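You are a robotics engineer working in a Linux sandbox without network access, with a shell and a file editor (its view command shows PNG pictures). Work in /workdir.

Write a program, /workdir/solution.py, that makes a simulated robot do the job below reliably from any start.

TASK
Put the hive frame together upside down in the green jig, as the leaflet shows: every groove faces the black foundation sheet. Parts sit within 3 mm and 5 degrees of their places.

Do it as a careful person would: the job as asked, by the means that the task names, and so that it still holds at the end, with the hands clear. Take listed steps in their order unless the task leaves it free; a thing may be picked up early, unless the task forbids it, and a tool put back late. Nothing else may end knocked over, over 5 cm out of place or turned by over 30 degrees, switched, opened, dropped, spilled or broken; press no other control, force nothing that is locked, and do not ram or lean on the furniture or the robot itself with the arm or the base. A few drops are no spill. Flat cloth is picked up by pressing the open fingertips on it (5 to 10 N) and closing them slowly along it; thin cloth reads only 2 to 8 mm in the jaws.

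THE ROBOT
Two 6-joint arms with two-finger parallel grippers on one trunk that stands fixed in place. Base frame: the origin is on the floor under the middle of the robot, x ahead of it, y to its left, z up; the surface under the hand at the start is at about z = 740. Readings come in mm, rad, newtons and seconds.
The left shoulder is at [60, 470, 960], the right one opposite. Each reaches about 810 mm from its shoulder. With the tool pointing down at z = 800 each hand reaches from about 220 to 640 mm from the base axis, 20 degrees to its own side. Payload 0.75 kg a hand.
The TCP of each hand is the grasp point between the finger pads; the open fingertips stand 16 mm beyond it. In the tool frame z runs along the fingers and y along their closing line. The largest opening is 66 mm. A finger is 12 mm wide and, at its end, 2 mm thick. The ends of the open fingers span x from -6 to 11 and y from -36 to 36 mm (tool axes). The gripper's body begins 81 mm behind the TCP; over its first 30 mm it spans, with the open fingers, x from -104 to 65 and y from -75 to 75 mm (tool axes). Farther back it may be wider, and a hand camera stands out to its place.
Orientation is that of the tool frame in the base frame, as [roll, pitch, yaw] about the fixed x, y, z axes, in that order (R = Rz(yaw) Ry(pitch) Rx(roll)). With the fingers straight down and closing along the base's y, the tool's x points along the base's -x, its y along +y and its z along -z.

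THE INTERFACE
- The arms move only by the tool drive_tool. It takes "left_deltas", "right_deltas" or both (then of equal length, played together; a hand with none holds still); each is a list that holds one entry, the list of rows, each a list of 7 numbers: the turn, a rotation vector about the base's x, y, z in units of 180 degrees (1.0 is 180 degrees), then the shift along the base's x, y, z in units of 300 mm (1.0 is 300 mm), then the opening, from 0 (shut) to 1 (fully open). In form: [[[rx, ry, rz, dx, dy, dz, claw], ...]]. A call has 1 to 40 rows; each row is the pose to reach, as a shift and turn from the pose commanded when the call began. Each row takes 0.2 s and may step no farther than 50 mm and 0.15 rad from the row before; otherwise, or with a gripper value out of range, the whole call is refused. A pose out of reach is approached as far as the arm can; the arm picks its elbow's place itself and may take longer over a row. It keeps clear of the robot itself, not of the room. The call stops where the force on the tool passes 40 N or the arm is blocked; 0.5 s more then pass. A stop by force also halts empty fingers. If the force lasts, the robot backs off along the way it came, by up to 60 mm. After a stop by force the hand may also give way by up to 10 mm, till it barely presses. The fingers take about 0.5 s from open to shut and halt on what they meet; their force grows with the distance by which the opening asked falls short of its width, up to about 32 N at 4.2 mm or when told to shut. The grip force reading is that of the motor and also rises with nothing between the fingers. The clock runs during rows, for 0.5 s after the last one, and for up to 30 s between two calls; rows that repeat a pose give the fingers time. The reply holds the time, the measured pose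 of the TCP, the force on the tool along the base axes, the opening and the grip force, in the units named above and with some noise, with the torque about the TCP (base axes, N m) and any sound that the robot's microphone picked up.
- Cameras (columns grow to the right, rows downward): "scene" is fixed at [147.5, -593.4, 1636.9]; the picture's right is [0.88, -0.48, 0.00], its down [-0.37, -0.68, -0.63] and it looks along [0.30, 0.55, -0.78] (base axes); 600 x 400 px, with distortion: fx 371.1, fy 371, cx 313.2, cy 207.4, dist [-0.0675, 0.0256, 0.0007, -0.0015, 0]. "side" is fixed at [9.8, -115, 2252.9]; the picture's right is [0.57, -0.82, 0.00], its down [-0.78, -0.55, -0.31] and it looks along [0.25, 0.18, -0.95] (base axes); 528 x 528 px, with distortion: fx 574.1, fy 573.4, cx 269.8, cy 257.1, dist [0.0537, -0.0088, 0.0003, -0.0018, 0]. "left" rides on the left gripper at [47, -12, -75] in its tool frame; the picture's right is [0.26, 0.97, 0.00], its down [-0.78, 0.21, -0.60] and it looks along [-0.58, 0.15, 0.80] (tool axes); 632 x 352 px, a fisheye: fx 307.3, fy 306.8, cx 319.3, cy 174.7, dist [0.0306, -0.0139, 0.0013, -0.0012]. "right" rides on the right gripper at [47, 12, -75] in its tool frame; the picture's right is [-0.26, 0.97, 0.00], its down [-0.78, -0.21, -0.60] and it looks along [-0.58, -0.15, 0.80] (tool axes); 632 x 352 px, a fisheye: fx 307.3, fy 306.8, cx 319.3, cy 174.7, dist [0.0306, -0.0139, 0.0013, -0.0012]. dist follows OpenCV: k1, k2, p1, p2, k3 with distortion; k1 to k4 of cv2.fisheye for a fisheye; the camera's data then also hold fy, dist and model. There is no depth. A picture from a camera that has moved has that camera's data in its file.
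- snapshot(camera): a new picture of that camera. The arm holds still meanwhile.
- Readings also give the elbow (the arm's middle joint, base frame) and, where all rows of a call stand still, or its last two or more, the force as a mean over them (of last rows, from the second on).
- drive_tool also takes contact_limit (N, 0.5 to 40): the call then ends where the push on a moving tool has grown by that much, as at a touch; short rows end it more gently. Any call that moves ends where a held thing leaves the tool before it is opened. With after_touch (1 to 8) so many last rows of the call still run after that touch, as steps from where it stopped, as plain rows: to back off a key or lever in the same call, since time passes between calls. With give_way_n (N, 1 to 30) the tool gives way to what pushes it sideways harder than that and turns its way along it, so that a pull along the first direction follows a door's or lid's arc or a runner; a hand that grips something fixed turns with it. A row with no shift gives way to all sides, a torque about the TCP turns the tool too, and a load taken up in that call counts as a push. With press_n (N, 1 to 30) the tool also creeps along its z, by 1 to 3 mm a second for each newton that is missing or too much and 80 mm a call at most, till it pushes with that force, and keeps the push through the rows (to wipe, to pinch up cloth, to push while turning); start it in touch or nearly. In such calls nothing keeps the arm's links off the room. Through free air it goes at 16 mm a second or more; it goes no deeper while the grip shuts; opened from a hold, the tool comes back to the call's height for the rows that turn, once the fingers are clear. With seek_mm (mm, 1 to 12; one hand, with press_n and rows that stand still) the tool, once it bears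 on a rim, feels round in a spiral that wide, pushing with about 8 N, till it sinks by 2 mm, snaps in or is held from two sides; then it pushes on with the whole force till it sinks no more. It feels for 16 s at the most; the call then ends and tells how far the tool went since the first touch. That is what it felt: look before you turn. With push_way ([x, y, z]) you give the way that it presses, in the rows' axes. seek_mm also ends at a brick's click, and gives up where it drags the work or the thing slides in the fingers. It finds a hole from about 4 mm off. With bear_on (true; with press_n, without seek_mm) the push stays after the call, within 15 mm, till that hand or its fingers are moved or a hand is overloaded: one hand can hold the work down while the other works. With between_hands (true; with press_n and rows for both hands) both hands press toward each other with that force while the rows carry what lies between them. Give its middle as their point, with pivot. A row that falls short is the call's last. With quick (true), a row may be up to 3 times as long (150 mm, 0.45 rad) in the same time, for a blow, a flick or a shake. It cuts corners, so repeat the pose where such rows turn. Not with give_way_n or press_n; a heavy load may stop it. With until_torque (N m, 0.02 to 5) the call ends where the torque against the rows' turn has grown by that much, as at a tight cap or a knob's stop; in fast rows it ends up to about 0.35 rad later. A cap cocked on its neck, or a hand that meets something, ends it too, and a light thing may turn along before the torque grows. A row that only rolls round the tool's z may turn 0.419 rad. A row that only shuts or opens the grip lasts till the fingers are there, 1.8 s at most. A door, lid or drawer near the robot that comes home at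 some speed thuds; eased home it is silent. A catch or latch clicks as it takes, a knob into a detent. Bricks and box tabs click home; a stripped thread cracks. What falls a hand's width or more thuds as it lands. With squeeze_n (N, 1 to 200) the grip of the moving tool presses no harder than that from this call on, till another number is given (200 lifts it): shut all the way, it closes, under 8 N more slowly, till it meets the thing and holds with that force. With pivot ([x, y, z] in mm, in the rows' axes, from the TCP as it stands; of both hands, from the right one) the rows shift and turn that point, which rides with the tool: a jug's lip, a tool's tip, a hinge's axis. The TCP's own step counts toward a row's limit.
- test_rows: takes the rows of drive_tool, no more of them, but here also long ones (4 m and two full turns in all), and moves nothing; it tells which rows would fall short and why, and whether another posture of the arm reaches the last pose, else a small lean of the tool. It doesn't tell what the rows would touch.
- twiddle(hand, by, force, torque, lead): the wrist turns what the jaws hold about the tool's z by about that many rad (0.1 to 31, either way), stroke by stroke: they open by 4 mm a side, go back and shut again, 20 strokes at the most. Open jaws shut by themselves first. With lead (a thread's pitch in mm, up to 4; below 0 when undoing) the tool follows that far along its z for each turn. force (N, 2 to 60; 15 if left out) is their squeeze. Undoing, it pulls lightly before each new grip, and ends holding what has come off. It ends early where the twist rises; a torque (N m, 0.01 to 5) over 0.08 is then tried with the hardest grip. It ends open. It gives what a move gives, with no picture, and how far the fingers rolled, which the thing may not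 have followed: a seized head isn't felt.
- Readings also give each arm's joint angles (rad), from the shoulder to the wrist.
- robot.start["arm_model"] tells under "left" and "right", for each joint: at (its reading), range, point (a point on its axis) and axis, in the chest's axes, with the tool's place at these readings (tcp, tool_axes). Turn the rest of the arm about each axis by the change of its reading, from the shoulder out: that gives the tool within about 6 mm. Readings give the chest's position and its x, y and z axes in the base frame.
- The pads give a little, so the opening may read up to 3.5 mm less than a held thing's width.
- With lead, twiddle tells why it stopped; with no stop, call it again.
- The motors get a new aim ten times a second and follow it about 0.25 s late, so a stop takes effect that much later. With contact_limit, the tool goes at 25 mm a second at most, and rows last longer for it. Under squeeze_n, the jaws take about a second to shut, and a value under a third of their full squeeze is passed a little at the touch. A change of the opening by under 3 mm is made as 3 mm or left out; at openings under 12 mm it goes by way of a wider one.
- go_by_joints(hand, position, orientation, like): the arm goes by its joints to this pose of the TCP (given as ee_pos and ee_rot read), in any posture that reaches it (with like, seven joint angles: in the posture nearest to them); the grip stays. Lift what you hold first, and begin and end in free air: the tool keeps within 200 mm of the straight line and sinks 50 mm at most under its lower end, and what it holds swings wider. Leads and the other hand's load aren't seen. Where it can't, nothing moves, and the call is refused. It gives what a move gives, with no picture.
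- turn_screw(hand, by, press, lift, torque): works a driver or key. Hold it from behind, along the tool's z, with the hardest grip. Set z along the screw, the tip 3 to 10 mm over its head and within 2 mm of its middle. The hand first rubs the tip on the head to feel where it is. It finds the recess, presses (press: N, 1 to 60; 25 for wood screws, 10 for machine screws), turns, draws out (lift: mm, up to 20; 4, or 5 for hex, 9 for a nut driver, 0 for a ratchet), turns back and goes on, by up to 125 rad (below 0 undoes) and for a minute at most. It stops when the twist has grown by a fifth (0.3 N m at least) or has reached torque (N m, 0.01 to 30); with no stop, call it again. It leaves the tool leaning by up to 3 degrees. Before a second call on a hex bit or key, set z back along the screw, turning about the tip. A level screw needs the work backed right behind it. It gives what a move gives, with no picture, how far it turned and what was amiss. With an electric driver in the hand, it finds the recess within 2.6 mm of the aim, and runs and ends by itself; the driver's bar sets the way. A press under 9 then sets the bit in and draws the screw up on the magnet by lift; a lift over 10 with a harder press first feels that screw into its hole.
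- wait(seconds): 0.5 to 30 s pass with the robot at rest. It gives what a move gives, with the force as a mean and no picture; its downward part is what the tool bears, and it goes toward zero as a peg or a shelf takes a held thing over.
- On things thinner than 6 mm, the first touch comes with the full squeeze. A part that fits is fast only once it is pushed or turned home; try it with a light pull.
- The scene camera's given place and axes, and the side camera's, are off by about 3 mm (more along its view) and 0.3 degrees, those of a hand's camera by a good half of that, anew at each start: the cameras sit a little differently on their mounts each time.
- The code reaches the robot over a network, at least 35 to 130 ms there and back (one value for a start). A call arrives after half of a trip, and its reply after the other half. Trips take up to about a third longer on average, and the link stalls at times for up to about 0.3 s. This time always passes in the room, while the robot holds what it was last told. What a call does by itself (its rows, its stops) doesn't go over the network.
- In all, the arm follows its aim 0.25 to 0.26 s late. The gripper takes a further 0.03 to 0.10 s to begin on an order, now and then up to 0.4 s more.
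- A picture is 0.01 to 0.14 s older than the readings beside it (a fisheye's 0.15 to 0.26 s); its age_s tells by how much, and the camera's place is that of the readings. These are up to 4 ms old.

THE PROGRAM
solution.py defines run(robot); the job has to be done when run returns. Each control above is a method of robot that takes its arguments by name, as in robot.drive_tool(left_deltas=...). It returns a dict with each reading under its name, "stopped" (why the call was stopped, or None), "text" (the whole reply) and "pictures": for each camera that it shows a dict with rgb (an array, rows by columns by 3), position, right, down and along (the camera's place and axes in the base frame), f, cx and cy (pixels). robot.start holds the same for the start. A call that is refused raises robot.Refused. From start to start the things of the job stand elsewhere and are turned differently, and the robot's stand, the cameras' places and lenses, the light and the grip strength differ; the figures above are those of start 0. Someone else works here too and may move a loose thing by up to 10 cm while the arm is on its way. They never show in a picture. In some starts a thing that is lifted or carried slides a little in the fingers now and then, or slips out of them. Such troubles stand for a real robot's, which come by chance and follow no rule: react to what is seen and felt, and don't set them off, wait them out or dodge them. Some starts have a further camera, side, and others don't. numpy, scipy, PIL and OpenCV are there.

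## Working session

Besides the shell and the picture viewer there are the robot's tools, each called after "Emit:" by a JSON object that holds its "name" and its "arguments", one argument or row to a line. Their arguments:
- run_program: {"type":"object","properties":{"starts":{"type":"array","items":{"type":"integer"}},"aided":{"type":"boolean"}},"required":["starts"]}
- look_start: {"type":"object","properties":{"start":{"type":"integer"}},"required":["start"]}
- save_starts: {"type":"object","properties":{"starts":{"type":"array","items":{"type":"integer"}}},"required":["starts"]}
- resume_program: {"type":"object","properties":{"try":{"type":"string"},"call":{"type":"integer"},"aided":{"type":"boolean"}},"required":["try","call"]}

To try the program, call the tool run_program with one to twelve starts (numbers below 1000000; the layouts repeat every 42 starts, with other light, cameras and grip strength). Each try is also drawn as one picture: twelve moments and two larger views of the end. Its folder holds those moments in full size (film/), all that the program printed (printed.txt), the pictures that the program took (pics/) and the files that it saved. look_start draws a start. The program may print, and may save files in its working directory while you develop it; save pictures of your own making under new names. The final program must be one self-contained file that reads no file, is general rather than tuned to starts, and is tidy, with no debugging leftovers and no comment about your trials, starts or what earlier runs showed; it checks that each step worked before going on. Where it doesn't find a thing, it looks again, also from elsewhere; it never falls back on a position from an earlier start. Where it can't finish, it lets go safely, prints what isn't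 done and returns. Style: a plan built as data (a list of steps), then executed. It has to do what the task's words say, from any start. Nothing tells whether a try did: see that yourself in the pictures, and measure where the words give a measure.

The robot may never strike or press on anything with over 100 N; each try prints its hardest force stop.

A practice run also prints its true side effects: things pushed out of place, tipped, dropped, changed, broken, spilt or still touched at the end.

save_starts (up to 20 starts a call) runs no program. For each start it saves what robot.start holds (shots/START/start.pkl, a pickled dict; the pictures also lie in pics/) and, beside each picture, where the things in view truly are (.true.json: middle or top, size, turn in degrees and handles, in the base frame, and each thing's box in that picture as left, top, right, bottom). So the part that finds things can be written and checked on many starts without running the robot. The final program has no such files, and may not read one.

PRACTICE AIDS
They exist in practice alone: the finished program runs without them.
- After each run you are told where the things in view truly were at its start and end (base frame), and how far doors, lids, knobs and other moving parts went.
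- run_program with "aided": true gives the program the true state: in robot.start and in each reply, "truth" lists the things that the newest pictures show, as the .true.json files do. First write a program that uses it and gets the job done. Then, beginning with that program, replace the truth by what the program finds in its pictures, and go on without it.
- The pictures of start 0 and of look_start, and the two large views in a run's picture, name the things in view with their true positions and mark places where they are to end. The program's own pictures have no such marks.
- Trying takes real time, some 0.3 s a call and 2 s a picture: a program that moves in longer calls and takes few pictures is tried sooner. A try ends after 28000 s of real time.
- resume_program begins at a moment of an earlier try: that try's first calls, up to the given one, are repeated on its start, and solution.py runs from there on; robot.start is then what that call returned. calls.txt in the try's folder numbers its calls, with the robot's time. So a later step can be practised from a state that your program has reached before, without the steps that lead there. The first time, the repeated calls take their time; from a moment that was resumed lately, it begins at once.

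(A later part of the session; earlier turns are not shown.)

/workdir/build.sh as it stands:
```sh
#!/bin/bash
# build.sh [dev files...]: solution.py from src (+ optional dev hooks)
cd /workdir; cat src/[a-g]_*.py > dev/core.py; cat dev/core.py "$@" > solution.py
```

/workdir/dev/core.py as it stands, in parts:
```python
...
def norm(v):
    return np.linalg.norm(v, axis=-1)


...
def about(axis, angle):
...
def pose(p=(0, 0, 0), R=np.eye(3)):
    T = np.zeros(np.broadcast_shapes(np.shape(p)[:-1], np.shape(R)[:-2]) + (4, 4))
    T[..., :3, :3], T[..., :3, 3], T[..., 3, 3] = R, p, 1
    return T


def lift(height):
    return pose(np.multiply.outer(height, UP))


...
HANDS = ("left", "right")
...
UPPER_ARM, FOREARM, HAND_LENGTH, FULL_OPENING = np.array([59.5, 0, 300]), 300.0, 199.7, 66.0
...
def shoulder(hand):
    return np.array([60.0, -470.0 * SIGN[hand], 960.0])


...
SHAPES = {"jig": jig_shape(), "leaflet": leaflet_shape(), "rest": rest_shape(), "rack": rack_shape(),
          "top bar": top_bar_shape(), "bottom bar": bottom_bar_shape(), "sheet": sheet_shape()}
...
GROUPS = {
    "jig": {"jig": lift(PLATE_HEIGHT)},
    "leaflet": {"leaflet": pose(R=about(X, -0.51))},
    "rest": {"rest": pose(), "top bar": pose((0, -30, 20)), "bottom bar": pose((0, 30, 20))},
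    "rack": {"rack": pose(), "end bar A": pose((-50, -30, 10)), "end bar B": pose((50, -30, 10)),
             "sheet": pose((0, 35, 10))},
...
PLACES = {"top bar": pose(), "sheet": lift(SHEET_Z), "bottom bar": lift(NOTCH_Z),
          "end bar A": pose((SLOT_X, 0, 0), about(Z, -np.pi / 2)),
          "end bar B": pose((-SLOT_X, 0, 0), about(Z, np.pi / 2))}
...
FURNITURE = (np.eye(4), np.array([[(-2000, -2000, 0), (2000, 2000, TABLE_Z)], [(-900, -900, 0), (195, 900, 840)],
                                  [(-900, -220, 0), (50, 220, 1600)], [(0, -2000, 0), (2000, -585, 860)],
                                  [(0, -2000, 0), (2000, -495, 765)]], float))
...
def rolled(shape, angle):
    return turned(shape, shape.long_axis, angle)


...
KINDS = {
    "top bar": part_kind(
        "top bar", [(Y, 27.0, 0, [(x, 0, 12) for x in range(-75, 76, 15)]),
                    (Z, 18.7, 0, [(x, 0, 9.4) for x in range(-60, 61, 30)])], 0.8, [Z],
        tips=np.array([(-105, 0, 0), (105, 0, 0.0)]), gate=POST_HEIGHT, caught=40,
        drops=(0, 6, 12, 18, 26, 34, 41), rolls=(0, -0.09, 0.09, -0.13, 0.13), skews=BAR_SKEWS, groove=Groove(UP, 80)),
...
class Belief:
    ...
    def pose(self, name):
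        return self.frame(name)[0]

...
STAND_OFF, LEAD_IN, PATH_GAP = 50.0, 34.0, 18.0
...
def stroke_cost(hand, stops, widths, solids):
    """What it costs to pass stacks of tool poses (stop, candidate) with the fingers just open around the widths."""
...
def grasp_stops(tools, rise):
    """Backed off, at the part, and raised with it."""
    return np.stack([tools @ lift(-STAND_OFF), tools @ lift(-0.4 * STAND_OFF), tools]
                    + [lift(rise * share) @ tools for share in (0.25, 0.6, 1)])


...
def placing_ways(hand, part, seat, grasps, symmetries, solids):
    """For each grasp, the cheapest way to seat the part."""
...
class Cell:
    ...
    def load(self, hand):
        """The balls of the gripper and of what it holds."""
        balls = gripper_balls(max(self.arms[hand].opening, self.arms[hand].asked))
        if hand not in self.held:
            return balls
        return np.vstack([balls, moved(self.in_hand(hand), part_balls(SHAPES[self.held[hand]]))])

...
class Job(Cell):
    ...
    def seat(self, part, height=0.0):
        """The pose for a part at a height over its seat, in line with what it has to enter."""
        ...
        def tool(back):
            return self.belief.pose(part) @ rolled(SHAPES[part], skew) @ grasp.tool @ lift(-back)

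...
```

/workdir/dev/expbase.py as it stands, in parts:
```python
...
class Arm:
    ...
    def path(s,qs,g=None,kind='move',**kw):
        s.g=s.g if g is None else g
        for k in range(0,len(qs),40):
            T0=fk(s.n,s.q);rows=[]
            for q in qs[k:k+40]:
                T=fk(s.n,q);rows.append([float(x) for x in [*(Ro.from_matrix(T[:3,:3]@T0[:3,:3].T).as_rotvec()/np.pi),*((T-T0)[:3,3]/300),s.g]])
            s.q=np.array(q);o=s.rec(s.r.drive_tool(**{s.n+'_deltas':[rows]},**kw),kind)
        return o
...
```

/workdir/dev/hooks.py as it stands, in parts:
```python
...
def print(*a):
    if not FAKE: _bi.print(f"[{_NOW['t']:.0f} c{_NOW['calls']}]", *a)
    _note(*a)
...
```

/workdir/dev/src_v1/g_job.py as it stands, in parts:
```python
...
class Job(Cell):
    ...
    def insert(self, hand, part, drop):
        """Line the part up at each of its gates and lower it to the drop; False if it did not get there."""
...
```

Emit:
{"name": "save_starts", "arguments": {
  "starts": [32,33,34,35,36,37,38,39,40,41]
}}

```text
shots/32: start.pkl, pics/000_scene.true.json, pics/000_right.true.json, pics/000_left.true.json, pics/000_side.true.json
shots/33: start.pkl, pics/000_scene.true.json, pics/000_right.true.json, pics/000_left.true.json, pics/000_side.true.json
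shots/34: start.pkl, pics/000_scene.true.json, pics/000_right.true.json, pics/000_left.true.json, pics/000_side.true.json
shots/35: start.pkl, pics/000_scene.true.json, pics/000_right.true.json, pics/000_left.true.json, pics/000_side.true.json
shots/36: start.pkl, pics/000_scene.true.json, pics/000_right.true.json, pics/000_left.true.json, pics/000_side.true.json
shots/37: start.pkl, pics/000_scene.true.json, pics/000_right.true.json, pics/000_left.true.json, pics/000_side.true.json
shots/38: start.pkl, pics/000_scene.true.json, pics/000_right.true.json, pics/000_left.true.json, pics/000_side.true.json
shots/39: start.pkl, pics/000_scene.true.json, pics/000_right.true.json, pics/000_left.true.json, pics/000_side.true.json
shots/40: start.pkl, pics/000_scene.true.json, pics/000_right.true.json, pics/000_left.true.json, pics/000_side.true.json
shots/41: start.pkl, pics/000_scene.true.json, pics/000_right.true.json, pics/000_left.true.json, pics/000_side.true.json
```

```bash
cd /workdir; ./build.sh dev/hooks.py; cat > dev/far.py <<'EOF'
import sys, numpy as np
sys.path.insert(0,'/workdir/dev')
import core as S
from core import *
np.set_printoptions(precision=2, suppress=True, linewidth=200)
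def world(x,y,placed):
    J = pose((x,y,754), about(Z,np.pi/2))
    L = pose((x+100,y-120,740), about(Z,-np.pi/2))@GROUPS["leaflet"]["leaflet"]
    sol=[FURNITURE,(J,SHAPES["jig"].boxes),(L,SHAPES["leaflet"].boxes)]+[(J@PLACES[p],SHAPES[p].boxes) for p in placed]
    return J,sol
order=["top bar","end bar A","end bar B","sheet","bottom bar"]
if __name__=="__main__":
  for x,y in [(590,30),(640,80),(645,80),(640,130),(640,30),(640,-20),(640,-70)]:
    print(x,y)
    for k,part in enumerate(order):
        J,sol=world(x,y,order[:k]); kind=KINDS[part]
        for hand in HANDS:
            w=placing_ways(hand,part,J@PLACES[part],kind.grasps,kind.symmetries,sol)
            tot=w.cost+kind.grasps.cost; i=tot.argmin()
            if np.isfinite(tot[i]):
                T=J@PLACES[part]@kind.symmetries[int(w.symmetry[i])]@kind.grasps.tool[i]
                print("  ",part,hand,np.isfinite(tot).sum(),"cost %.2f roll %.2f drop %.0f"%(tot[i],w.roll[i],w.drop[i]),"tcp",T[:3,3]-J[:3,3],"z",T[:3,2],"w",kind.grasps.width[i])
            else: print("  ",part,hand,"none")
EOF
OMP_NUM_THREADS=1 python3 dev/far.py
```

```text
590 30
   top bar left 160 cost 3.10 roll -0.09 drop 26 tcp [ 0.   35.14 18.13] z [-0.   -0.64 -0.77] w 27.0
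   top bar right 6 cost 6.58 roll -0.13 drop 41 tcp [  0.   -68.36  21.96] z [ 0.    0.64 -0.77] w 27.0
   end bar A left 462 cost 0.00 roll 0.00 drop 0 tcp [-1.73 97.8  75.  ] z [ 0.87  0.   -0.5 ] w 9.6
   end bar A right none
   end bar B left none
   end bar B right 350 cost 0.00 roll 0.00 drop 0 tcp [ -1.73 -97.8   75.  ] z [ 0.87 -0.   -0.5 ] w 9.6
   sheet left 516 cost 2.10 roll 0.00 drop 50 tcp [  0.   47.  140.5] z [-0. -1. -0.] w 3.0
   sheet right 272 cost 2.67 roll 0.00 drop 36 tcp [  0.   -89.88 141.89] z [ 0.    0.98 -0.17] w 3.0
   bottom bar left 362 cost 0.56 roll 0.00 drop 0 tcp [  0.    36.93 158.5 ] z [-0.   -0.87 -0.5 ] w 25.2
   bottom bar right 192 cost 1.61 roll 0.00 drop 0 tcp [  0.   -76.88 155.18] z [-0.    0.94 -0.34] w 25.2
640 80
   top bar left 4 cost 6.47 roll -0.13 drop 41 tcp [ 0.   68.36 21.96] z [-0.   -0.64 -0.77] w 27.0
   top bar right none
   end bar A left 293 cost 0.00 roll 0.00 drop 0 tcp [-1.88 97.8  74.68] z [ 0.94  0.   -0.34] w 9.6
   end bar A right none
   end bar B left none
   end bar B right 8 cost 1.97 roll 0.00 drop 0 tcp [-12.22 -97.8  142.45] z [ 0.94 -0.   -0.34] w 9.6
   sheet left 24 cost 3.92 roll 0.00 drop 50 tcp [  0.   90.  140.5] z [-0. -1. -0.] w 3.0
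   sheet right none
   bottom bar left 80 cost 2.48 roll -0.05 drop 0 tcp [  0.    76.88 155.18] z [-0.   -0.94 -0.34] w 25.2
   bottom bar right none
645 80
   top bar left none
   top bar right none
   end bar A left 271 cost 0.00 roll 0.00 drop 0 tcp [-1.88 97.8  74.68] z [ 0.94  0.   -0.34] w 9.6
   end bar A right none
   end bar B left none
   end bar B right 2 cost 3.20 roll 0.00 drop 0 tcp [-14.1  -97.8  143.13] z [ 0.94 -0.   -0.34] w 9.6
   sheet left none
   sheet right none
   bottom bar left 24 cost 3.06 roll -0.05 drop 0 tcp [  0.    82.52 157.24] z [-0.   -0.94 -0.34] w 25.2
   bottom bar right none
640 130
   top bar left 142 cost 3.93 roll -0.13 drop 18 tcp [ 0.   34.   18.93] z [-0.   -0.5  -0.87] w 27.0
   top bar right none
   end bar A left 370 cost 0.00 roll 0.00 drop 0 tcp [-1.88 97.8  74.68] z [ 0.94  0.   -0.34] w 9.6
   end bar A right none
   end bar B left 54 cost 0.72 roll 0.00 drop 0 tcp [ -7.52 -97.8  140.74] z [ 0.94 -0.   -0.34] w 9.6
   end bar B right none
   sheet left 144 cost 3.11 roll 0.00 drop 50 tcp [  0.   68.  140.5] z [-0. -1. -0.] w 3.0
   sheet right none
   bottom bar left 208 cost 1.33 roll -0.05 drop 0 tcp [  0.    36.93 158.5 ] z [-0.   -0.87 -0.5 ] w 25.2
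   bottom bar right none
640 30
   top bar left none
   top bar right none
   end bar A left 236 cost 0.00 roll 0.00 drop 0 tcp [-1.73 97.8  75.  ] z [ 0.87  0.   -0.5 ] w 9.6
   end bar A right none
   end bar B left none
   end bar B right 173 cost 0.05 roll 0.00 drop 0 tcp [ -1.88 -97.8  106.68] z [ 0.94 -0.   -0.34] w 9.6
   sheet left none
   sheet right none
   bottom bar left none
   bottom bar right none
640 -20
   top bar left none
   top bar right none
   end bar A left 185 cost 0.03 roll 0.00 drop 0 tcp [-1.73 97.8  91.  ] z [ 0.87  0.   -0.5 ] w 9.6
   end bar A right none
   end bar B left none
   end bar B right 232 cost 0.00 roll 0.00 drop 0 tcp [ -1.73 -97.8   75.  ] z [ 0.87 -0.   -0.5 ] w 9.6
   sheet left none
   sheet right none
   bottom bar left none
   bottom bar right none
640 -70
   top bar left none
   top bar right 4 cost 6.92 roll -0.13 drop 41 tcp [  0.   -68.36  21.96] z [-0.    0.64 -0.77] w 27.0
   end bar A left 32 cost 0.92 roll 0.00 drop 0 tcp [ -7.52  97.8  140.74] z [ 0.94  0.   -0.34] w 9.6
   end bar A right none
   end bar B left none
   end bar B right 283 cost 0.00 roll 0.00 drop 0 tcp [ -1.88 -97.8   74.68] z [ 0.94 -0.   -0.34] w 9.6
   sheet left none
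   sheet right 8 cost 5.63 roll 0.00 drop 50 tcp [  0.  -97.  140.5] z [ 0.  1. -0.] w 3.0
   bottom bar left none
   bottom bar right 56 cost 2.70 roll -0.05 drop 0 tcp [  0.   -82.52 157.24] z [-0.    0.94 -0.34] w 25.2
```

```bash
cd /workdir; python3 - <<'EOF'
import json,glob,pickle
for s in (35,):
    for f in sorted(glob.glob(f'shots/{s}/pics/*.true.json')):
        d=json.load(open(f)); print(f)
        for t in (d if isinstance(d,list) else d.get('things',d)): print('  ',str(t)[:230])
    st=pickle.load(open(f'shots/{s}/start.pkl','rb'))
    for j in st['arm_model']['left']['joints'] if isinstance(st['arm_model']['left'],dict) and 'joints' in st['arm_model']['left'] else [st['arm_model']['left']]: print(j)
EOF
```

```text
shots/35/pics/000_left.true.json
   {'name': 'frame top bar', 'centre': [534.0, -187.0, 769.0], 'size': [241.0, 27.0, 19.0], 'yaw': -96.0, 'tilt': 0, 'foot_top_z': [760.0, 779.0]}
   {'name': 'frame end bar', 'centre': [497.0, 424.0, 829.0], 'size': [35.0, 10.0, 159.0], 'yaw': -55.0, 'tilt': 0, 'foot_top_z': [750.0, 909.0], 'box': [67, 97, 97, 117]}
   {'name': 'frame end bar', 'centre': [555.0, 342.0, 829.0], 'size': [35.0, 10.0, 159.0], 'yaw': -55.0, 'tilt': 0, 'foot_top_z': [750.0, 909.0]}
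   {'name': 'foundation sheet', 'centre': [579.0, 421.0, 820.0], 'size': [191.0, 3.0, 141.0], 'yaw': -55.0, 'tilt': 0, 'foot_top_z': [750.0, 891.0]}
   {'name': 'frame bottom bar', 'centre': [593.0, -193.0, 765.0], 'size': [206.0, 25.0, 10.0], 'yaw': -96.0, 'tilt': 0, 'foot_top_z': [760.0, 770.0]}
   {'name': 'bar rest', 'centre': [563.0, -190.0, 750.0], 'size': [180.0, 110.0, 20.0], 'yaw': -96.0, 'tilt': 0, 'foot_top_z': [740.0, 760.0]}
shots/35/pics/000_right.true.json
   {'name': 'frame top bar', 'centre': [534.0, -187.0, 769.0], 'size': [241.0, 27.0, 19.0], 'yaw': -96.0, 'tilt': 0, 'foot_top_z': [760.0, 779.0], 'box': [222, 197, 351, 238]}
   {'name': 'frame end bar', 'centre': [497.0, 424.0, 829.0], 'size': [35.0, 10.0, 159.0], 'yaw': -55.0, 'tilt': 0, 'foot_top_z': [750.0, 909.0], 'box': [598, 101, 626, 121]}
   {'name': 'frame end bar', 'centre': [555.0, 342.0, 829.0], 'size': [35.0, 10.0, 159.0], 'yaw': -55.0, 'tilt': 0, 'foot_top_z': [750.0, 909.0]}
   {'name': 'foundation sheet', 'centre': [579.0, 421.0, 820.0], 'size': [191.0, 3.0, 141.0], 'yaw': -55.0, 'tilt': 0, 'foot_top_z': [750.0, 891.0], 'box': [578, 195, 603, 224]}
   {'name': 'frame bottom bar', 'centre': [593.0, -193.0, 765.0], 'size': [206.0, 25.0, 10.0], 'yaw': -96.0, 'tilt': 0, 'foot_top_z': [760.0, 770.0], 'box': [225, 227, 344, 256]}
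   {'name': 'bar rest', 'centre': [563.0, -190.0, 750.0], 'size': [180.0, 110.0, 20.0], 'yaw': -96.0, 'tilt': 0, 'foot_top_z': [740.0, 760.0], 'box': [226, 188, 336, 246]}
shots/35/pics/000_scene.true.json
   {'name': 'frame top bar', 'centre': [534.0, -187.0, 769.0], 'size': [241.0, 27.0, 19.0], 'yaw': -96.0, 'tilt': 0, 'foot_top_z': [760.0, 779.0], 'box': [323, 266, 349, 362]}
   {'name': 'frame end bar', 'centre': [497.0, 424.0, 829.0], 'size': [35.0, 10.0, 159.0], 'yaw': -55.0, 'tilt': 0, 'foot_top_z': [750.0, 909.0], 'box': [274, 117, 286, 162]}
   {'name': 'frame end bar', 'centre': [555.0, 342.0, 829.0], 'size': [35.0, 10.0, 159.0], 'yaw': -55.0, 'tilt': 0, 'foot_top_z': [750.0, 909.0], 'box': [296, 129, 307, 174]}
   {'name': 'foundation sheet', 'centre': [579.0, 421.0, 820.0], 'size': [191.0, 3.0, 141.0], 'yaw': -55.0, 'tilt': 0, 'foot_top_z': [750.0, 891.0], 'box': [283, 112, 326, 168]}
   {'name': 'frame bottom bar', 'centre': [593.0, -193.0, 765.0], 'size': [206.0, 25.0, 10.0], 'yaw': -96.0, 'tilt': 0, 'foot_top_z': [760.0, 770.0], 'box': [348, 270, 374, 351]}
   {'name': 'bar rest', 'centre': [563.0, -190.0, 750.0], 'size': [180.0, 110.0, 20.0], 'yaw': -96.0, 'tilt': 0, 'foot_top_z': [740.0, 760.0], 'box': [320, 279, 378, 353]}
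shots/35/pics/000_side.true.json
   {'name': 'frame top bar', 'centre': [534.0, -187.0, 769.0], 'size': [241.0, 27.0, 19.0], 'yaw': -96.0, 'tilt': 0, 'foot_top_z': [760.0, 779.0], 'box': [356, 160, 467, 219]}
   {'name': 'frame end bar', 'centre': [497.0, 424.0, 829.0], 'size': [35.0, 10.0, 159.0], 'yaw': -55.0, 'tilt': 0, 'foot_top_z': [750.0, 909.0], 'box': [135, 334, 163, 373]}
   {'name': 'frame end bar', 'centre': [555.0, 342.0, 829.0], 'size': [35.0, 10.0, 159.0], 'yaw': -55.0, 'tilt': 0, 'foot_top_z': [750.0, 909.0], 'box': [163, 280, 186, 325]}
   {'name': 'foundation sheet', 'centre': [579.0, 421.0, 820.0], 'size': [191.0, 3.0, 141.0], 'yaw': -55.0, 'tilt': 0, 'foot_top_z': [750.0, 891.0], 'box': [95, 256, 161, 374]}
   {'name': 'frame bottom bar', 'centre': [593.0, -193.0, 765.0], 'size': [206.0, 25.0, 10.0], 'yaw': -96.0, 'tilt': 0, 'foot_top_z': [760.0, 770.0], 'box': [351, 142, 443, 190]}
   {'name': 'bar rest', 'centre': [563.0, -190.0, 750.0], 'size': [180.0, 110.0, 20.0], 'yaw': -96.0, 'tilt': 0, 'foot_top_z': [740.0, 760.0], 'box': [352, 144, 441, 222]}
{'at': [-1.00496, 0.01833, 0.0, 1.61705, -0.00087, 1.52053, -1.00269], 'range': [[-3.05433, 3.05433], [-1.81514, 1.22173], [0.0, 0.0], [0.03491, 3.10669], [-3.05433, 3.05433], [-1.8326, 2.19911], [-3.05433, 3.05433]], 'point': [[60.0, 470.0, -48.1], [60.0, 470.0, 0.0], [60.0, 470.0, 0.0], [94.9, 524.9, 298.9], [201.9, 693.4, 286.0], [255.4, 777.6, 279.5], [254.5, 776.4, 174.8]], 'axis': [[0.0, 0.0, -1.0], [-0.8441, 0.5362, 0.0], [0.0, 0.0, 0.0], [-0.8441, 0.5362, 0.0], [-0.5351, -0.8423, 0.0645], [-0.8441, 0.5362, 0.0009], [0.0084, 0.0116, 0.9999]], 'slides': [False, False, False, False, False, False, False], 'tcp': [253.8, 775.3, 79.8], 'tool_axes': [[-1.0, -0.0028, 0.0077], [-0.0029, 0.9999, -0.0116], [-0.0076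, -0.0116, -0.9999]]}
```

```bash
cd /workdir; cat > dev/far2.py <<'EOF'
from far import *
def best(part,hand,x,y,grasps,drops,rolls,k):
    J,sol=world(x,y,order[:k]); kind=KINDS[part]; seat=J@PLACES[part]
    for drop in drops:
      for roll in rolls:
        res=[]
        for sym in kind.symmetries:
            tools=lift(drop)@seat@rolled(SHAPES[part],roll)@sym@grasps.tool
            st=grasp_stops(tools,kind.gate+LEAD_IN-drop)
            c=stroke_cost(hand,st,grasps.width,sol)
            wr=norm(st[...,:3,3]-HAND_LENGTH*st[...,:3,2]-shoulder(hand))[2:].max(0)
            for i in np.flatnonzero(np.isfinite(c)): res.append((c[i]+grasps.cost[i],wr[i],tools[i],grasps.cost[i]))
        if res:
            a=min(res,key=lambda r:r[0]); b=min(res,key=lambda r:r[1])
            print("  drop",drop,"roll",roll,len(res),*["| c %.2f (g %.2f) reach %.0f tcp %s z %s"%(r[0],r[3],r[1],r[2][:3,3]-J[:3,3],r[2][:3,2]) for r in (a,b)])
        else: print("  drop",drop,"roll",roll,"none")
for x in (640,645,650):
    print("top",x); best("top bar","left",x,80,KINDS["top bar"].grasps,(34,41,44,47,50),(-0.05,-0.09,-0.13),0)
for x in (640,645,650):
    print("sheet",x); best("sheet","left",x,80,KINDS["sheet"].grasps,(36,50,62,75,90,105),(0,),3)
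for x in (640,645,650):
    print("bottom",x); best("bottom bar","left",x,80,KINDS["bottom bar"].grasps,(0,3),(0,-0.05,-0.09),4)
for x in (640,645,650):
    print("endB",x); best("end bar B","right",x,80,KINDS["end bar B"].grasps,(0,),(0,0.05,-0.05),2)
EOF
cd dev; OMP_NUM_THREADS=1 python3 far2.py
```

```text
top 640
  drop 34 roll -0.05 none
  drop 34 roll -0.09 none
  drop 34 roll -0.13 none
  drop 41 roll -0.05 none
  drop 41 roll -0.09 none
  drop 41 roll -0.13 4 | c 3.15 (g 1.60) reach 594 tcp [-1.63 68.36 62.85] z [ 0.1  -0.64 -0.76] | c 4.03 (g 2.60) reach 593 tcp [-1.83 69.64 64.37] z [ 0.1  -0.64 -0.76]
  drop 44 roll -0.05 none
  drop 44 roll -0.09 none
  drop 44 roll -0.13 12 | c 2.60 (g 0.95) reach 595 tcp [-1.14 65.14 62.05] z [ 0.1  -0.64 -0.76] | c 4.02 (g 2.60) reach 586 tcp [-1.59 71.49 65.54] z [ 0.08 -0.77 -0.64]
  drop 47 roll -0.05 none
  drop 47 roll -0.09 6 | c 4.11 (g 2.05) reach 595 tcp [-1.13 83.36 68.91] z [ 0.07 -0.64 -0.76] | c 4.73 (g 3.05) reach 588 tcp [-1.1  86.49 68.59] z [ 0.06 -0.77 -0.64]
  drop 47 roll -0.13 32 | c 2.21 (g 0.95) reach 595 tcp [-1.14 65.14 65.05] z [ 0.1  -0.64 -0.76] | c 3.51 (g 2.60) reach 586 tcp [-1.59 71.49 68.54] z [ 0.08 -0.77 -0.64]
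  drop 50 roll -0.05 none
  drop 50 roll -0.09 16 | c 3.18 (g 1.40) reach 589 tcp [-0.7  81.13 67.11] z [ 0.06 -0.77 -0.64] | c 4.13 (g 3.05) reach 588 tcp [-1.1  86.49 71.59] z [ 0.06 -0.77 -0.64]
  drop 50 roll -0.13 62 | c 2.02 (g 0.95) reach 588 tcp [-1.01 66.13 67.08] z [ 0.08 -0.77 -0.64] | c 4.44 (g 3.05) reach 581 tcp [-1.32 87.99 69.41] z [ 0.06 -0.87 -0.5 ]
top 645
  drop 34 roll -0.05 none
  drop 34 roll -0.09 none
  drop 34 roll -0.13 none
  drop 41 roll -0.05 none
  drop 41 roll -0.09 none
  drop 41 roll -0.13 none
  drop 44 roll -0.05 none
  drop 44 roll -0.09 none
  drop 44 roll -0.13 4 | c 4.26 (g 2.60) reach 598 tcp [-1.83 69.64 67.37] z [ 0.1  -0.64 -0.76] | c 4.26 (g 2.60) reach 598 tcp [-1.83 69.64 67.37] z [ 0.1  -0.64 -0.76]
  drop 47 roll -0.05 none
  drop 47 roll -0.09 none
  drop 47 roll -0.13 8 | c 4.01 (g 2.60) reach 591 tcp [-1.59 71.49 68.54] z [ 0.08 -0.77 -0.64] | c 4.01 (g 2.60) reach 591 tcp [-1.59 71.49 68.54] z [ 0.08 -0.77 -0.64]
  drop 50 roll -0.05 none
  drop 50 roll -0.09 none
  drop 50 roll -0.13 24 | c 3.21 (g 1.60) reach 598 tcp [-1.63 68.36 71.85] z [ 0.1  -0.64 -0.76] | c 4.20 (g 3.05) reach 587 tcp [-1.59 86.49 71.54] z [ 0.08 -0.77 -0.64]
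top 650
  drop 34 roll -0.05 none
  drop 34 roll -0.09 none
  drop 34 roll -0.13 none
  drop 41 roll -0.05 none
  drop 41 roll -0.09 none
  drop 41 roll -0.13 none
  drop 44 roll -0.05 none
  drop 44 roll -0.09 none
  drop 44 roll -0.13 none
  drop 47 roll -0.05 none
  drop 47 roll -0.09 none
  drop 47 roll -0.13 2 | c 5.39 (g 3.05) reach 598 tcp [-1.83 84.64 70.37] z [ 0.1  -0.64 -0.76] | c 5.39 (g 3.05) reach 598 tcp [-1.83 84.64 70.37] z [ 0.1  -0.64 -0.76]
  drop 50 roll -0.05 none
  drop 50 roll -0.09 none
  drop 50 roll -0.13 6 | c 4.11 (g 2.05) reach 598 tcp [-1.63 83.36 71.85] z [ 0.1  -0.64 -0.76] | c 4.73 (g 3.05) reach 592 tcp [-1.59 86.49 71.54] z [ 0.08 -0.77 -0.64]
sheet 640
  drop 36 roll 0 none
  drop 50 roll 0 24 | c 2.49 (g 1.26) reach 600 tcp [  0.   90.  190.5] z [-0. -1.  0.] | c 4.02 (g 2.91) reach 599 tcp [  0.   97.  190.5] z [-0. -1.  0.]
  drop 62 roll 0 56 | c 2.34 (g 1.11) reach 601 tcp [  0.   84.  202.5] z [-0. -1.  0.] | c 3.91 (g 2.73) reach 596 tcp [  0.   97.  185.5] z [-0. -1.  0.]
  drop 75 roll 0 104 | c 2.01 (g 0.79) reach 601 tcp [  0.    83.97 178.85] z [ 0.   -0.98 -0.17] | c 3.68 (g 2.73) reach 596 tcp [  0.   97.  198.5] z [-0. -1.  0.]
  drop 90 roll 0 192 | c 1.90 (g 0.93) reach 598 tcp [  0.   84.  213.5] z [-0. -1.  0.] | c 3.61 (g 2.59) reach 593 tcp [  0.   97.  193.5] z [-0. -1.  0.]
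  drop 105 roll 0 292 | c 1.70 (g 0.75) reach 597 tcp [  0.    83.97 188.35] z [ 0.   -0.98 -0.17] | c 3.67 (g 2.55) reach 590 tcp [  0.  97. 188.] z [-0. -1.  0.]
sheet 645
  drop 36 roll 0 none
  drop 50 roll 0 none
  drop 62 roll 0 none
  drop 75 roll 0 none
  drop 90 roll 0 32 | c 3.09 (g 1.55) reach 601 tcp [  0.    94.8  175.26] z [ 0.   -0.98 -0.17] | c 3.99 (g 2.55) reach 600 tcp [  0.    96.77 175.6 ] z [-0.   -0.98 -0.17]
  drop 105 roll 0 72 | c 2.43 (g 0.90) reach 601 tcp [  0.    89.88 189.39] z [-0.   -0.98 -0.17] | c 3.97 (g 2.59) reach 598 tcp [  0.   97.  208.5] z [-0. -1.  0.]
sheet 650
  drop 36 roll 0 none
  drop 50 roll 0 none
  drop 62 roll 0 none
  drop 75 roll 0 none
  drop 90 roll 0 none
  drop 105 roll 0 none
bottom 640
  drop 0 roll 0 32 | c 2.64 (g 0.93) reach 596 tcp [  0.    82.52 157.24] z [-0.   -0.94 -0.34] | c 4.43 (g 2.58) reach 590 tcp [  0.    89.77 157.1 ] z [-0.   -0.98 -0.17]
  drop 0 roll -0.05 80 | c 2.30 (g 0.78) reach 593 tcp [ -0.05  76.88 155.18] z [ 0.02 -0.94 -0.34] | c 4.24 (g 2.58) reach 588 tcp [ -0.14  89.77 157.1 ] z [ 0.01 -0.98 -0.17]
  drop 0 roll -0.09 124 | c 1.94 (g 0.65) reach 598 tcp [ -0.38  66.93 158.48] z [ 0.04 -0.87 -0.5 ] | c 4.13 (g 2.58) reach 587 tcp [ -0.26  89.77 157.09] z [ 0.02 -0.98 -0.17]
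  drop 3 roll 0 36 | c 2.61 (g 0.93) reach 596 tcp [  0.    82.52 160.24] z [-0.   -0.94 -0.34] | c 4.37 (g 2.58) reach 590 tcp [  0.    89.77 160.1 ] z [-0.   -0.98 -0.17]
  drop 3 roll -0.05 84 | c 2.23 (g 0.78) reach 593 tcp [ -0.05  76.88 158.18] z [ 0.02 -0.94 -0.34] | c 4.19 (g 2.58) reach 588 tcp [ -0.14  89.77 160.1 ] z [ 0.01 -0.98 -0.17]
  drop 3 roll -0.09 124 | c 1.84 (g 0.65) reach 598 tcp [ -0.38  66.93 161.48] z [ 0.04 -0.87 -0.5 ] | c 4.08 (g 2.58) reach 587 tcp [ -0.26  89.77 160.09] z [ 0.02 -0.98 -0.17]
bottom 645
  drop 0 roll 0 8 | c 3.89 (g 1.58) reach 600 tcp [  0.    87.22 158.95] z [-0.   -0.94 -0.34] | c 4.82 (g 2.58) reach 599 tcp [  0.    89.1  159.63] z [-0.   -0.94 -0.34]
  drop 0 roll -0.05 24 | c 2.87 (g 0.93) reach 597 tcp [ -0.15  82.52 157.23] z [ 0.02 -0.94 -0.34] | c 4.31 (g 2.58) reach 596 tcp [ -0.27  89.1  159.62] z [ 0.02 -0.94 -0.34]
  drop 0 roll -0.09 60 | c 2.54 (g 0.93) reach 594 tcp [ -0.27  82.52 157.22] z [ 0.03 -0.94 -0.34] | c 4.03 (g 2.58) reach 593 tcp [ -0.48  89.1  159.61] z [ 0.03 -0.94 -0.34]
  drop 3 roll 0 8 | c 3.86 (g 1.58) reach 600 tcp [  0.    87.22 161.95] z [-0.   -0.94 -0.34] | c 4.80 (g 2.58) reach 599 tcp [  0.    89.1  162.63] z [-0.   -0.94 -0.34]
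  drop 3 roll -0.05 24 | c 2.81 (g 0.93) reach 597 tcp [ -0.15  82.52 160.23] z [ 0.02 -0.94 -0.34] | c 4.25 (g 2.58) reach 596 tcp [ -0.27  89.1  162.62] z [ 0.02 -0.94 -0.34]
  drop 3 roll -0.09 60 | c 2.46 (g 0.93) reach 594 tcp [ -0.27  82.52 160.22] z [ 0.03 -0.94 -0.34] | c 3.93 (g 2.58) reach 593 tcp [ -0.48  89.1  162.61] z [ 0.03 -0.94 -0.34]
bottom 650
  drop 0 roll 0 none
  drop 0 roll -0.05 none
  drop 0 roll -0.09 12 | c 3.23 (g 0.93) reach 599 tcp [ -0.27  82.52 157.22] z [ 0.03 -0.94 -0.34] | c 4.62 (g 2.58) reach 598 tcp [ -0.48  89.1  159.61] z [ 0.03 -0.94 -0.34]
  drop 3 roll 0 none
  drop 3 roll -0.05 none
  drop 3 roll -0.09 12 | c 3.15 (g 0.93) reach 599 tcp [ -0.27  82.52 160.22] z [ 0.03 -0.94 -0.34] | c 4.51 (g 2.58) reach 598 tcp [ -0.48  89.1  162.61] z [ 0.03 -0.94 -0.34]
endB 640
  drop 0 roll 0 8 | c 1.97 (g 0.94) reach 598 tcp [-12.22 -97.8  142.45] z [ 0.94 -0.   -0.34] | c 2.80 (g 1.94) reach 586 tcp [-14.77 -97.8  140.6 ] z [ 0.98 -0.   -0.17]
  drop 0 roll 0.05 30 | c 0.93 (g 0.29) reach 583 tcp [ -7.87 -98.19 139.39] z [ 0.98  0.05 -0.17] | c 2.48 (g 1.88) reach 577 tcp [-14.75 -98.54 124.6 ] z [ 0.98  0.05 -0.17]
  drop 0 roll -0.05 none
endB 645
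  drop 0 roll 0 2 | c 3.20 (g 1.94) reach 600 tcp [-14.1  -97.8  143.13] z [ 0.94 -0.   -0.34] | c 3.20 (g 1.94) reach 600 tcp [-14.1  -97.8  143.13] z [ 0.94 -0.   -0.34]
  drop 0 roll 0.05 22 | c 1.17 (g 0.29) reach 586 tcp [ -7.87 -98.19 139.39] z [ 0.98  0.05 -0.17] | c 2.69 (g 1.88) reach 580 tcp [-14.75 -98.54 124.6 ] z [ 0.98  0.05 -0.17]
  drop 0 roll -0.05 none
endB 650
  drop 0 roll 0 none
  drop 0 roll 0.05 14 | c 1.63 (g 0.29) reach 600 tcp [ -7.51 -98.18 140.74] z [ 0.94  0.05 -0.34] | c 2.68 (g 1.94) reach 585 tcp [-14.75 -98.54 140.6 ] z [ 0.98  0.05 -0.17]
  drop 0 roll -0.05 none
```

```bash
cd /workdir; for r in runs/027_start* runs/024_start*; do echo $r $(grep "END jig" $r/trace.txt | cut -c1-40) $(grep -o "creep [a-z]* [A-Za-z]* q3 [0-9.]*" $r/trace.txt | awk '{print $5}' | sort -n | head -4 | tr '\n' ' '); done; for r in runs/026_start*; do echo $r $(grep "END jig" $r/trace.txt | cut -c1-40) $(grep -o "creep [a-z]* [A-Za-z]* q3 [0-9.]*" $r/trace.txt | awk '{print $5}' | sort -n | head -4 | tr '\n' ' '); done; cat dev/fake.py
```

```text
runs/027_start70 END jig [537.5 28.3 773.8] [ 0. -0. 1 0.73 0.73 0.84 0.87
runs/027_start71 END jig [540.4 -70.1 774. ] [ 0. 0. 1 0.84 0.87 0.89 0.96
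runs/027_start72 END jig [538.5 82.5 774. ] [ 0. 0. 1 0.82 0.87 0.90 0.93
runs/027_start73 END jig [587.2 32.4 774. ] [ 0. -0. 1 0.60 0.74 0.78 0.79
runs/027_start84 END jig [542.6 -19.9 774.2] [ 0. -0. 1 0.77 0.88 0.88 0.90
runs/027_start85 END jig [541.9 -68.9 774. ] [ 0. -0. 1 0.87 0.95 0.97 0.99
runs/027_start86 END jig [538.5 -65.6 773.9] [ 0. 0. 1 0.61 0.70 0.92 0.93
runs/027_start87 END jig [543.2 28.7 774. ] [-0. 0. 1 0.76 0.79 0.83 0.85
runs/027_start88 END jig [599.1 124. 774. ] [-0. -0. 1 0.71 0.84 0.85 0.87
runs/027_start90 END jig [539.4 -21. 774. ] [ 0. -0. 1 0.86 0.91 0.91 0.92
runs/027_start91 END jig [538.3 85.2 774.1] [-0. 0. 1 0.62 0.76 0.92 0.97
runs/027_start92 END jig [547.7 23.8 774. ] [-0. 0. 1 0.70 0.71 0.79 0.82
runs/024_start58 END jig [589.7 25.9 774. ] [-0. -0. 1 0.68 0.68 0.68 0.71
runs/024_start59 END jig [535.3 29.2 774.1] [-0. 0. 1 0.67 0.79 0.81 0.84
runs/024_start60 END jig [590.8 40.1 773.9] [-0. -0. 1 0.72 0.74 0.75 0.91
runs/024_start61 END jig [584.6 -24.2 773.8] [-0. -0. 1 0.75 0.77 0.77 0.82
runs/024_start62 END jig [586.7 -73.7 773.8] [ 0. -0. 1 0.64 0.70 0.77 0.80
runs/024_start63 END jig [538.9 29. 774.2] [-0. 0. 1 0.64 0.78 0.79 0.80
runs/024_start64 END jig [542.3 -19.9 774.1] [ 0. 0. 1 0.73 0.86 0.88 0.90
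runs/024_start65 END jig [542.2 30. 774. ] [-0. -0. 1 0.72 0.73 0.89 0.90
runs/024_start66 END jig [538.1 131.1 774. ] [-0. -0. 1 0.88 0.90 0.97 1.01
runs/024_start67 END jig [545.4 26.2 774. ] [ 0. -0. 1 0.72 0.73 0.80 0.83
runs/024_start68 END jig [540.2 31.2 773.7] [ 0. -0. 1 0.72 0.74 0.80 0.84
runs/024_start69 END jig [539.5 27.8 774. ] [ 0. 0. 1 0.76 0.76 0.79 0.82
runs/026_start100 END jig [588.5 29.1 773.6] [-0. 0. 1 0.70 0.70 1.43 1.80
runs/026_start102 END jig [590.4 38.9 773.8] [ 0. -0. 1 0.78 0.80 1.27 1.40
runs/026_start103 END jig [585.5 -24.9 773.7] [-0. 0. 1 0.73 0.74 1.85
runs/026_start131 END jig [590.6 -22.7 773.8] [ 0. -0. 1 0.74 0.77 2.00
runs/026_start142 END jig [588.7 25.9 773.6] [-0. -0. 1 0.75 0.76 1.25 1.78
runs/026_start144 END jig [590.6 38.7 773.8] [ 0. -0. 1 0.71 0.73 1.13 1.36
runs/026_start145 END jig [584.6 -23.8 773.8] [-0. 0. 1 0.70 0.72 1.85
runs/026_start89 END jig [590.2 -25.5 773.8] [ 0. 0. 1 0.75 0.77 2.00
"""Offline stand-in robot (kinematics + simple rendering), for bug hunting only."""
import sys, pickle, json, time, os
sys.path.insert(0,'/workdir/dev')
import numpy as np, cv2
import core as C
from core import *
class Refused(Exception): pass
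def layout(n):
    th={}
    for cam in ('scene','side','left','right'):
        f=f'/workdir/shots/{n}/pics/000_{cam}.true.json'
        if os.path.exists(f):
            for t in json.load(open(f))['things']: th[t['name']]=t
    jx,jy,_=pickle.load(open('/workdir/dev/jigs.pkl','rb'))[n]
    P={}
    def grp(g,x,y,yaw):
        for name,l in GROUPS[g].items(): P[name]=pose((x,y,740),about(Z,np.radians(yaw)))@l
    grp('jig',540 if jx<565 else 590,jy,90)
    def via(g,t,dy): grp(g,*(np.array(t['centre'][:2])+(about(Z,np.radians(t['yaw']))@[0,-dy,0])[:2]),t['yaw'])
    if 'frame bottom bar' in th: via('rest',th['frame bottom bar'],30)
    else: grp('rest',520,-330,-90)
    via('rack',th['foundation sheet'],35)
    rng=np.random.default_rng(n)
    t=th.get('hive frame leaflet') or dict(centre=[P['jig'][0,3]+rng.uniform(165,250),jy+rng.uniform(-100,100)],yaw=rng.uniform(-95,-83));c=np.array(t['centre'][:2])+(about(Z,np.radians(t['yaw']))@[0,-96,0])[:2];grp('leaflet',*c,t['yaw'])
    return P
COL=np.array([(50,130,50),(135,80,45),(215,195,150),(38,36,38),(235,230,225)],float)
class Fake:
    Refused=Refused
    def __init__(s,n,seed=0,render=True):
        s.rng=np.random.default_rng(seed+n);s.P=layout(n);s.t=0;s.npic=0;s.ncall=0
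        st=pickle.load(open(f'/workdir/shots/{n}/start.pkl','rb'));s.data=st['pictures']
        s.q={h:inverse(h,tool_reading(st,h)) for h in HANDS};s.cmd={h:forward(h,s.q[h]) for h in HANDS}
        s.off={h:s.rng.normal(size=6)*[.015,.012,.015,.025,.025,.025] for h in HANDS}
        s.open={h:66. for h in HANDS};s.hold={};s.rays={}
        s.mount={h:inv(tool_reading(st,h))@camera_pose(s.data[h]) for h in HANDS}
        s.camerr={c:twist(s.rng.normal(size=6)*([.003]*3+[1.2]*3 if c in HANDS else [.004]*3+[3]*3)) for c in s.data}
        s.start=s.reply();s.start['pictures']={c:s.pic(c) for c in s.data};s.worst={}
    def tool(s,h): return forward(h,s.q[h]+s.off[h])
    def reply(s,text='',stopped=None):
        o=dict(t=s.t,text=text,stopped=stopped,pictures={})
        for h in HANDS:
            T=forward(h,s.q[h]);o[h+'_ee_pos']=np.round(T[:3,3],1).tolist();o[h+'_ee_rot']=np.round(Rotation.from_matrix(T[:3,:3]).as_euler('xyz'),3).tolist()
            o[h+'_opening']=s.open[h];o[h+'_wrist_force']=[0,0,0];o[h+'_finger_force']=0;o[h+'_moment']=[0,0,0]
        return o
    def pic(s,c):
        d=dict(s.data[c]);L=Lens(d)
        if c in HANDS:
            R=forward(c,s.q[c])@s.mount[c];T=s.tool(c)@s.mount[c]@s.camerr[c]
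            d.update(position=np.round(R[:3,3],1).tolist(),right=np.round(R[:3,0],3).tolist(),down=np.round(R[:3,1],3).tolist(),along=np.round(R[:3,2],3).tolist())
        else: T=camera_pose(d)@s.camerr[c]
        if c not in s.rays: s.rays[c]=L.rays(L.pixels(1).reshape(-1,2).astype(float))
        rays=s.rays[c];dep,col,nor,idx=cast([(SHAPES[n],inv(T)@p) for n,p in s.P.items()],rays)
        im=np.tile([105.,100,100],(len(rays),1));hit=col>=0
        sh=0.75+0.25*(nor@T[:3,:3].T@unit(np.array([-.5,.3,.8])));im[hit]=(COL[col]*sh[:,None])[hit]
        for k,(n,p) in enumerate(s.P.items()):
            if n in KINDS and KINDS[n].groove:
                m=idx==k;loc=apply(inv(p)@T,rays[m]*dep[m,None]);g=KINDS[n].groove;ac=np.cross(np.eye(3)[SHAPES[n].long_axis],g.facing)
                im[np.flatnonzero(m)[(np.abs(loc@ac)<2.9)&((loc-SHAPES[n].middle)@g.facing>-1)]]*=.75
        balls=moved(inv(T),np.vstack([moved(s.tool(h),finger_balls(s.open[h])) if h==c else arm_balls(h,s.q[h]+s.off[h],gripper_balls(s.open[h])) for h in HANDS]))
        rf=rays.astype(np.float32)
        for b in balls:
            if b[2]<-b[3]: continue
            al=rf@b[:3].astype(np.float32);m=(al>0)&(al*al>b[:3]@b[:3]-b[3]**2)&(al-b[3]<dep);im[m]=30
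        im=cv2.GaussianBlur(im.reshape(*L.size[::-1],3),(0,0),.7)+s.rng.normal(size=(*L.size[::-1],3))*2
        d['rgb']=np.clip(im,0,255).astype(np.uint8);return d
    def snapshot(s,camera):
        s.npic+=1;s.t+=.2;return dict(pictures={camera:s.pic(camera)},text='',stopped=None)
    def step(s,h,T):
        c=inverse(h,T);c=c+Arm.SAG*gravity_lever(h,c)*1.1+s.rng.normal(size=6)*[.0004,.0004,.0004,.001,.001,.001]
        s.q[h]=np.clip(s.q[h],c-Arm.PLAY*1.1,c+Arm.PLAY*1.1)
        if h in s.hold and len(s.hold)==1: n,L=s.hold[h];s.P[n]=s.tool(h)@L
        heldn=[v[0] for v in s.hold.values()]
        b=arm_balls(h,s.q[h]+s.off[h],gripper_balls(s.open[h]))
        for n,sol in [('furn',FURNITURE)]+[(n,(p,SHAPES[n].boxes)) for n,p in s.P.items()]:
            if n in heldn and s.open[h]<45 and h in s.hold or n==getattr(s,'justlet',None): continue
            g=gaps(b,[sol]).min()
            if g<0 and g<s.worst.get((h,n),0)-1: s.worst[h,n]=g;print(f'   !! {h} arm in {n} {g:.1f}')
        o=OTHER[h];g=ball_gaps(b,arm_balls(o,s.q[o]+s.off[o],gripper_balls(s.open[o]))).min()
        if g<2: print(f'   !! arms touch {g:.1f}')
        if h in s.hold:
            n=s.hold[h][0];pts=apply(s.P[n],SHAPES[n].points[::3])
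            for m,p in s.P.items():
                if m==n: continue
                loc=apply(inv(p),pts);loc=loc[box_distance(loc,np.array([SHAPES[m].low,SHAPES[m].high]))<0]
                if len(loc):
                    g=min((loc@pl[:,:3].T+pl[:,3]).max(1).min() for pl in SHAPES[m].planes)
                    if g<-.8 and g<s.worst.get((n,m),0)-.5: s.worst[n,m]=g;print(f'   !! {n} in {m} {g:.1f}')
    def jaws(s,h,w):
        if w<s.open[h] and h not in s.hold and w<1:
            s.open[h]=0
            for n in KINDS:
                L=inv(s.tool(h))@s.P[n];p=apply(L,SHAPES[n].grid(3));m=(np.abs(p[:,0]-2)<7)&(p[:,2]<16)&(p[:,2]>-20)&(np.abs(p[:,1])<33)
                if m.any():
                    k=np.abs(L[1,:3]).argmax();nr=L[:3,k]*np.sign(L[1,k]);c=p[m].mean(0)
                    print(f'   grip {h} {n}: off {c[1]:.1f} mm, tilt {np.degrees(np.arccos(nr[1])):.1f}')
                    L=pose(c*[1,0,1])@twist(np.r_[np.cross(nr,[0,1,0]),0,0,0])@pose(-c)@L
                    s.hold[h]=(n,L);s.open[h]=(28.4 if n in END_BARS and k==0 else (SHAPES[n].high-SHAPES[n].low)[k])-.6;break
        elif h in s.hold:
            if w>s.open[h]:
                n,_=s.hold.pop(h);s.open[h]=w
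                if not s.hold:
                    L=inv(s.P['jig'])@s.P[n];mid=apply(L,[SHAPES[n].middle])[0]
                    z={'top bar':0,'sheet':SHEET_Z,'bottom bar':NOTCH_Z}.get(n,0)+SHAPES[n].middle[2]
                    print(f'   let go {n} at',mid.round(1),'drop',round(mid[2]-z,1),'tilt',np.degrees(np.arccos(min(1,abs(L[2,2])))).round(1))
                    s.P[n]=lift(z-mid[2])@s.P[n]
        else: s.open[h]=w
    def drive_tool(s,left_deltas=None,right_deltas=None,**kw):
        s.ncall+=1
        for h,d in (('left',left_deltas),('right',right_deltas)):
            if d is None: continue
            rows=np.array(d[0]);assert 1<=len(rows)<=40;T0=s.cmd[h];prev=T0
            Ts=[pose(T0[:3,3]+r[3:6]*300,Rotation.from_rotvec(r[:3]*np.pi).as_matrix()@T0[:3,:3]) for r in rows]
            for T,r in zip(Ts,rows):
                x=untwist(inv(prev)@T);prev=T
                if norm(x[:3])>.15 or norm(x[3:])>50 or not 0<=r[6]<=1: raise Refused(f'step {x}')
            for T,r in zip(Ts,rows):
                s.jaws(h,r[6]*66);s.step(h,T);s.cmd[h]=T;s.t+=.2
        s.t+=.6;return s.reply()
    def go_by_joints(s,hand,position,orientation,like=None):
        s.cmd[hand]=pose(position,Rotation.from_euler('xyz',orientation).as_matrix());s.step(hand,s.cmd[hand]);s.t+=1;return s.reply()
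    def wait(s,seconds): s.t+=seconds;return s.reply()
if __name__=='__main__':
    exec(open('/workdir/dev/hooks.py').read(),C.__dict__)
    for n in map(int,sys.argv[1:]):
        print('=== start',n);r=Fake(n);t=time.time();C.FAKE=r;os.makedirs(f"/workdir/runs/099_start{n}",exist_ok=True);os.chdir(f"/workdir/runs/099_start{n}")
        C.run(r);print(f'start {n}: sim {r.t:.0f}s pics {r.npic} calls {r.ncall} cpu {time.time()-t:.0f}s')
```

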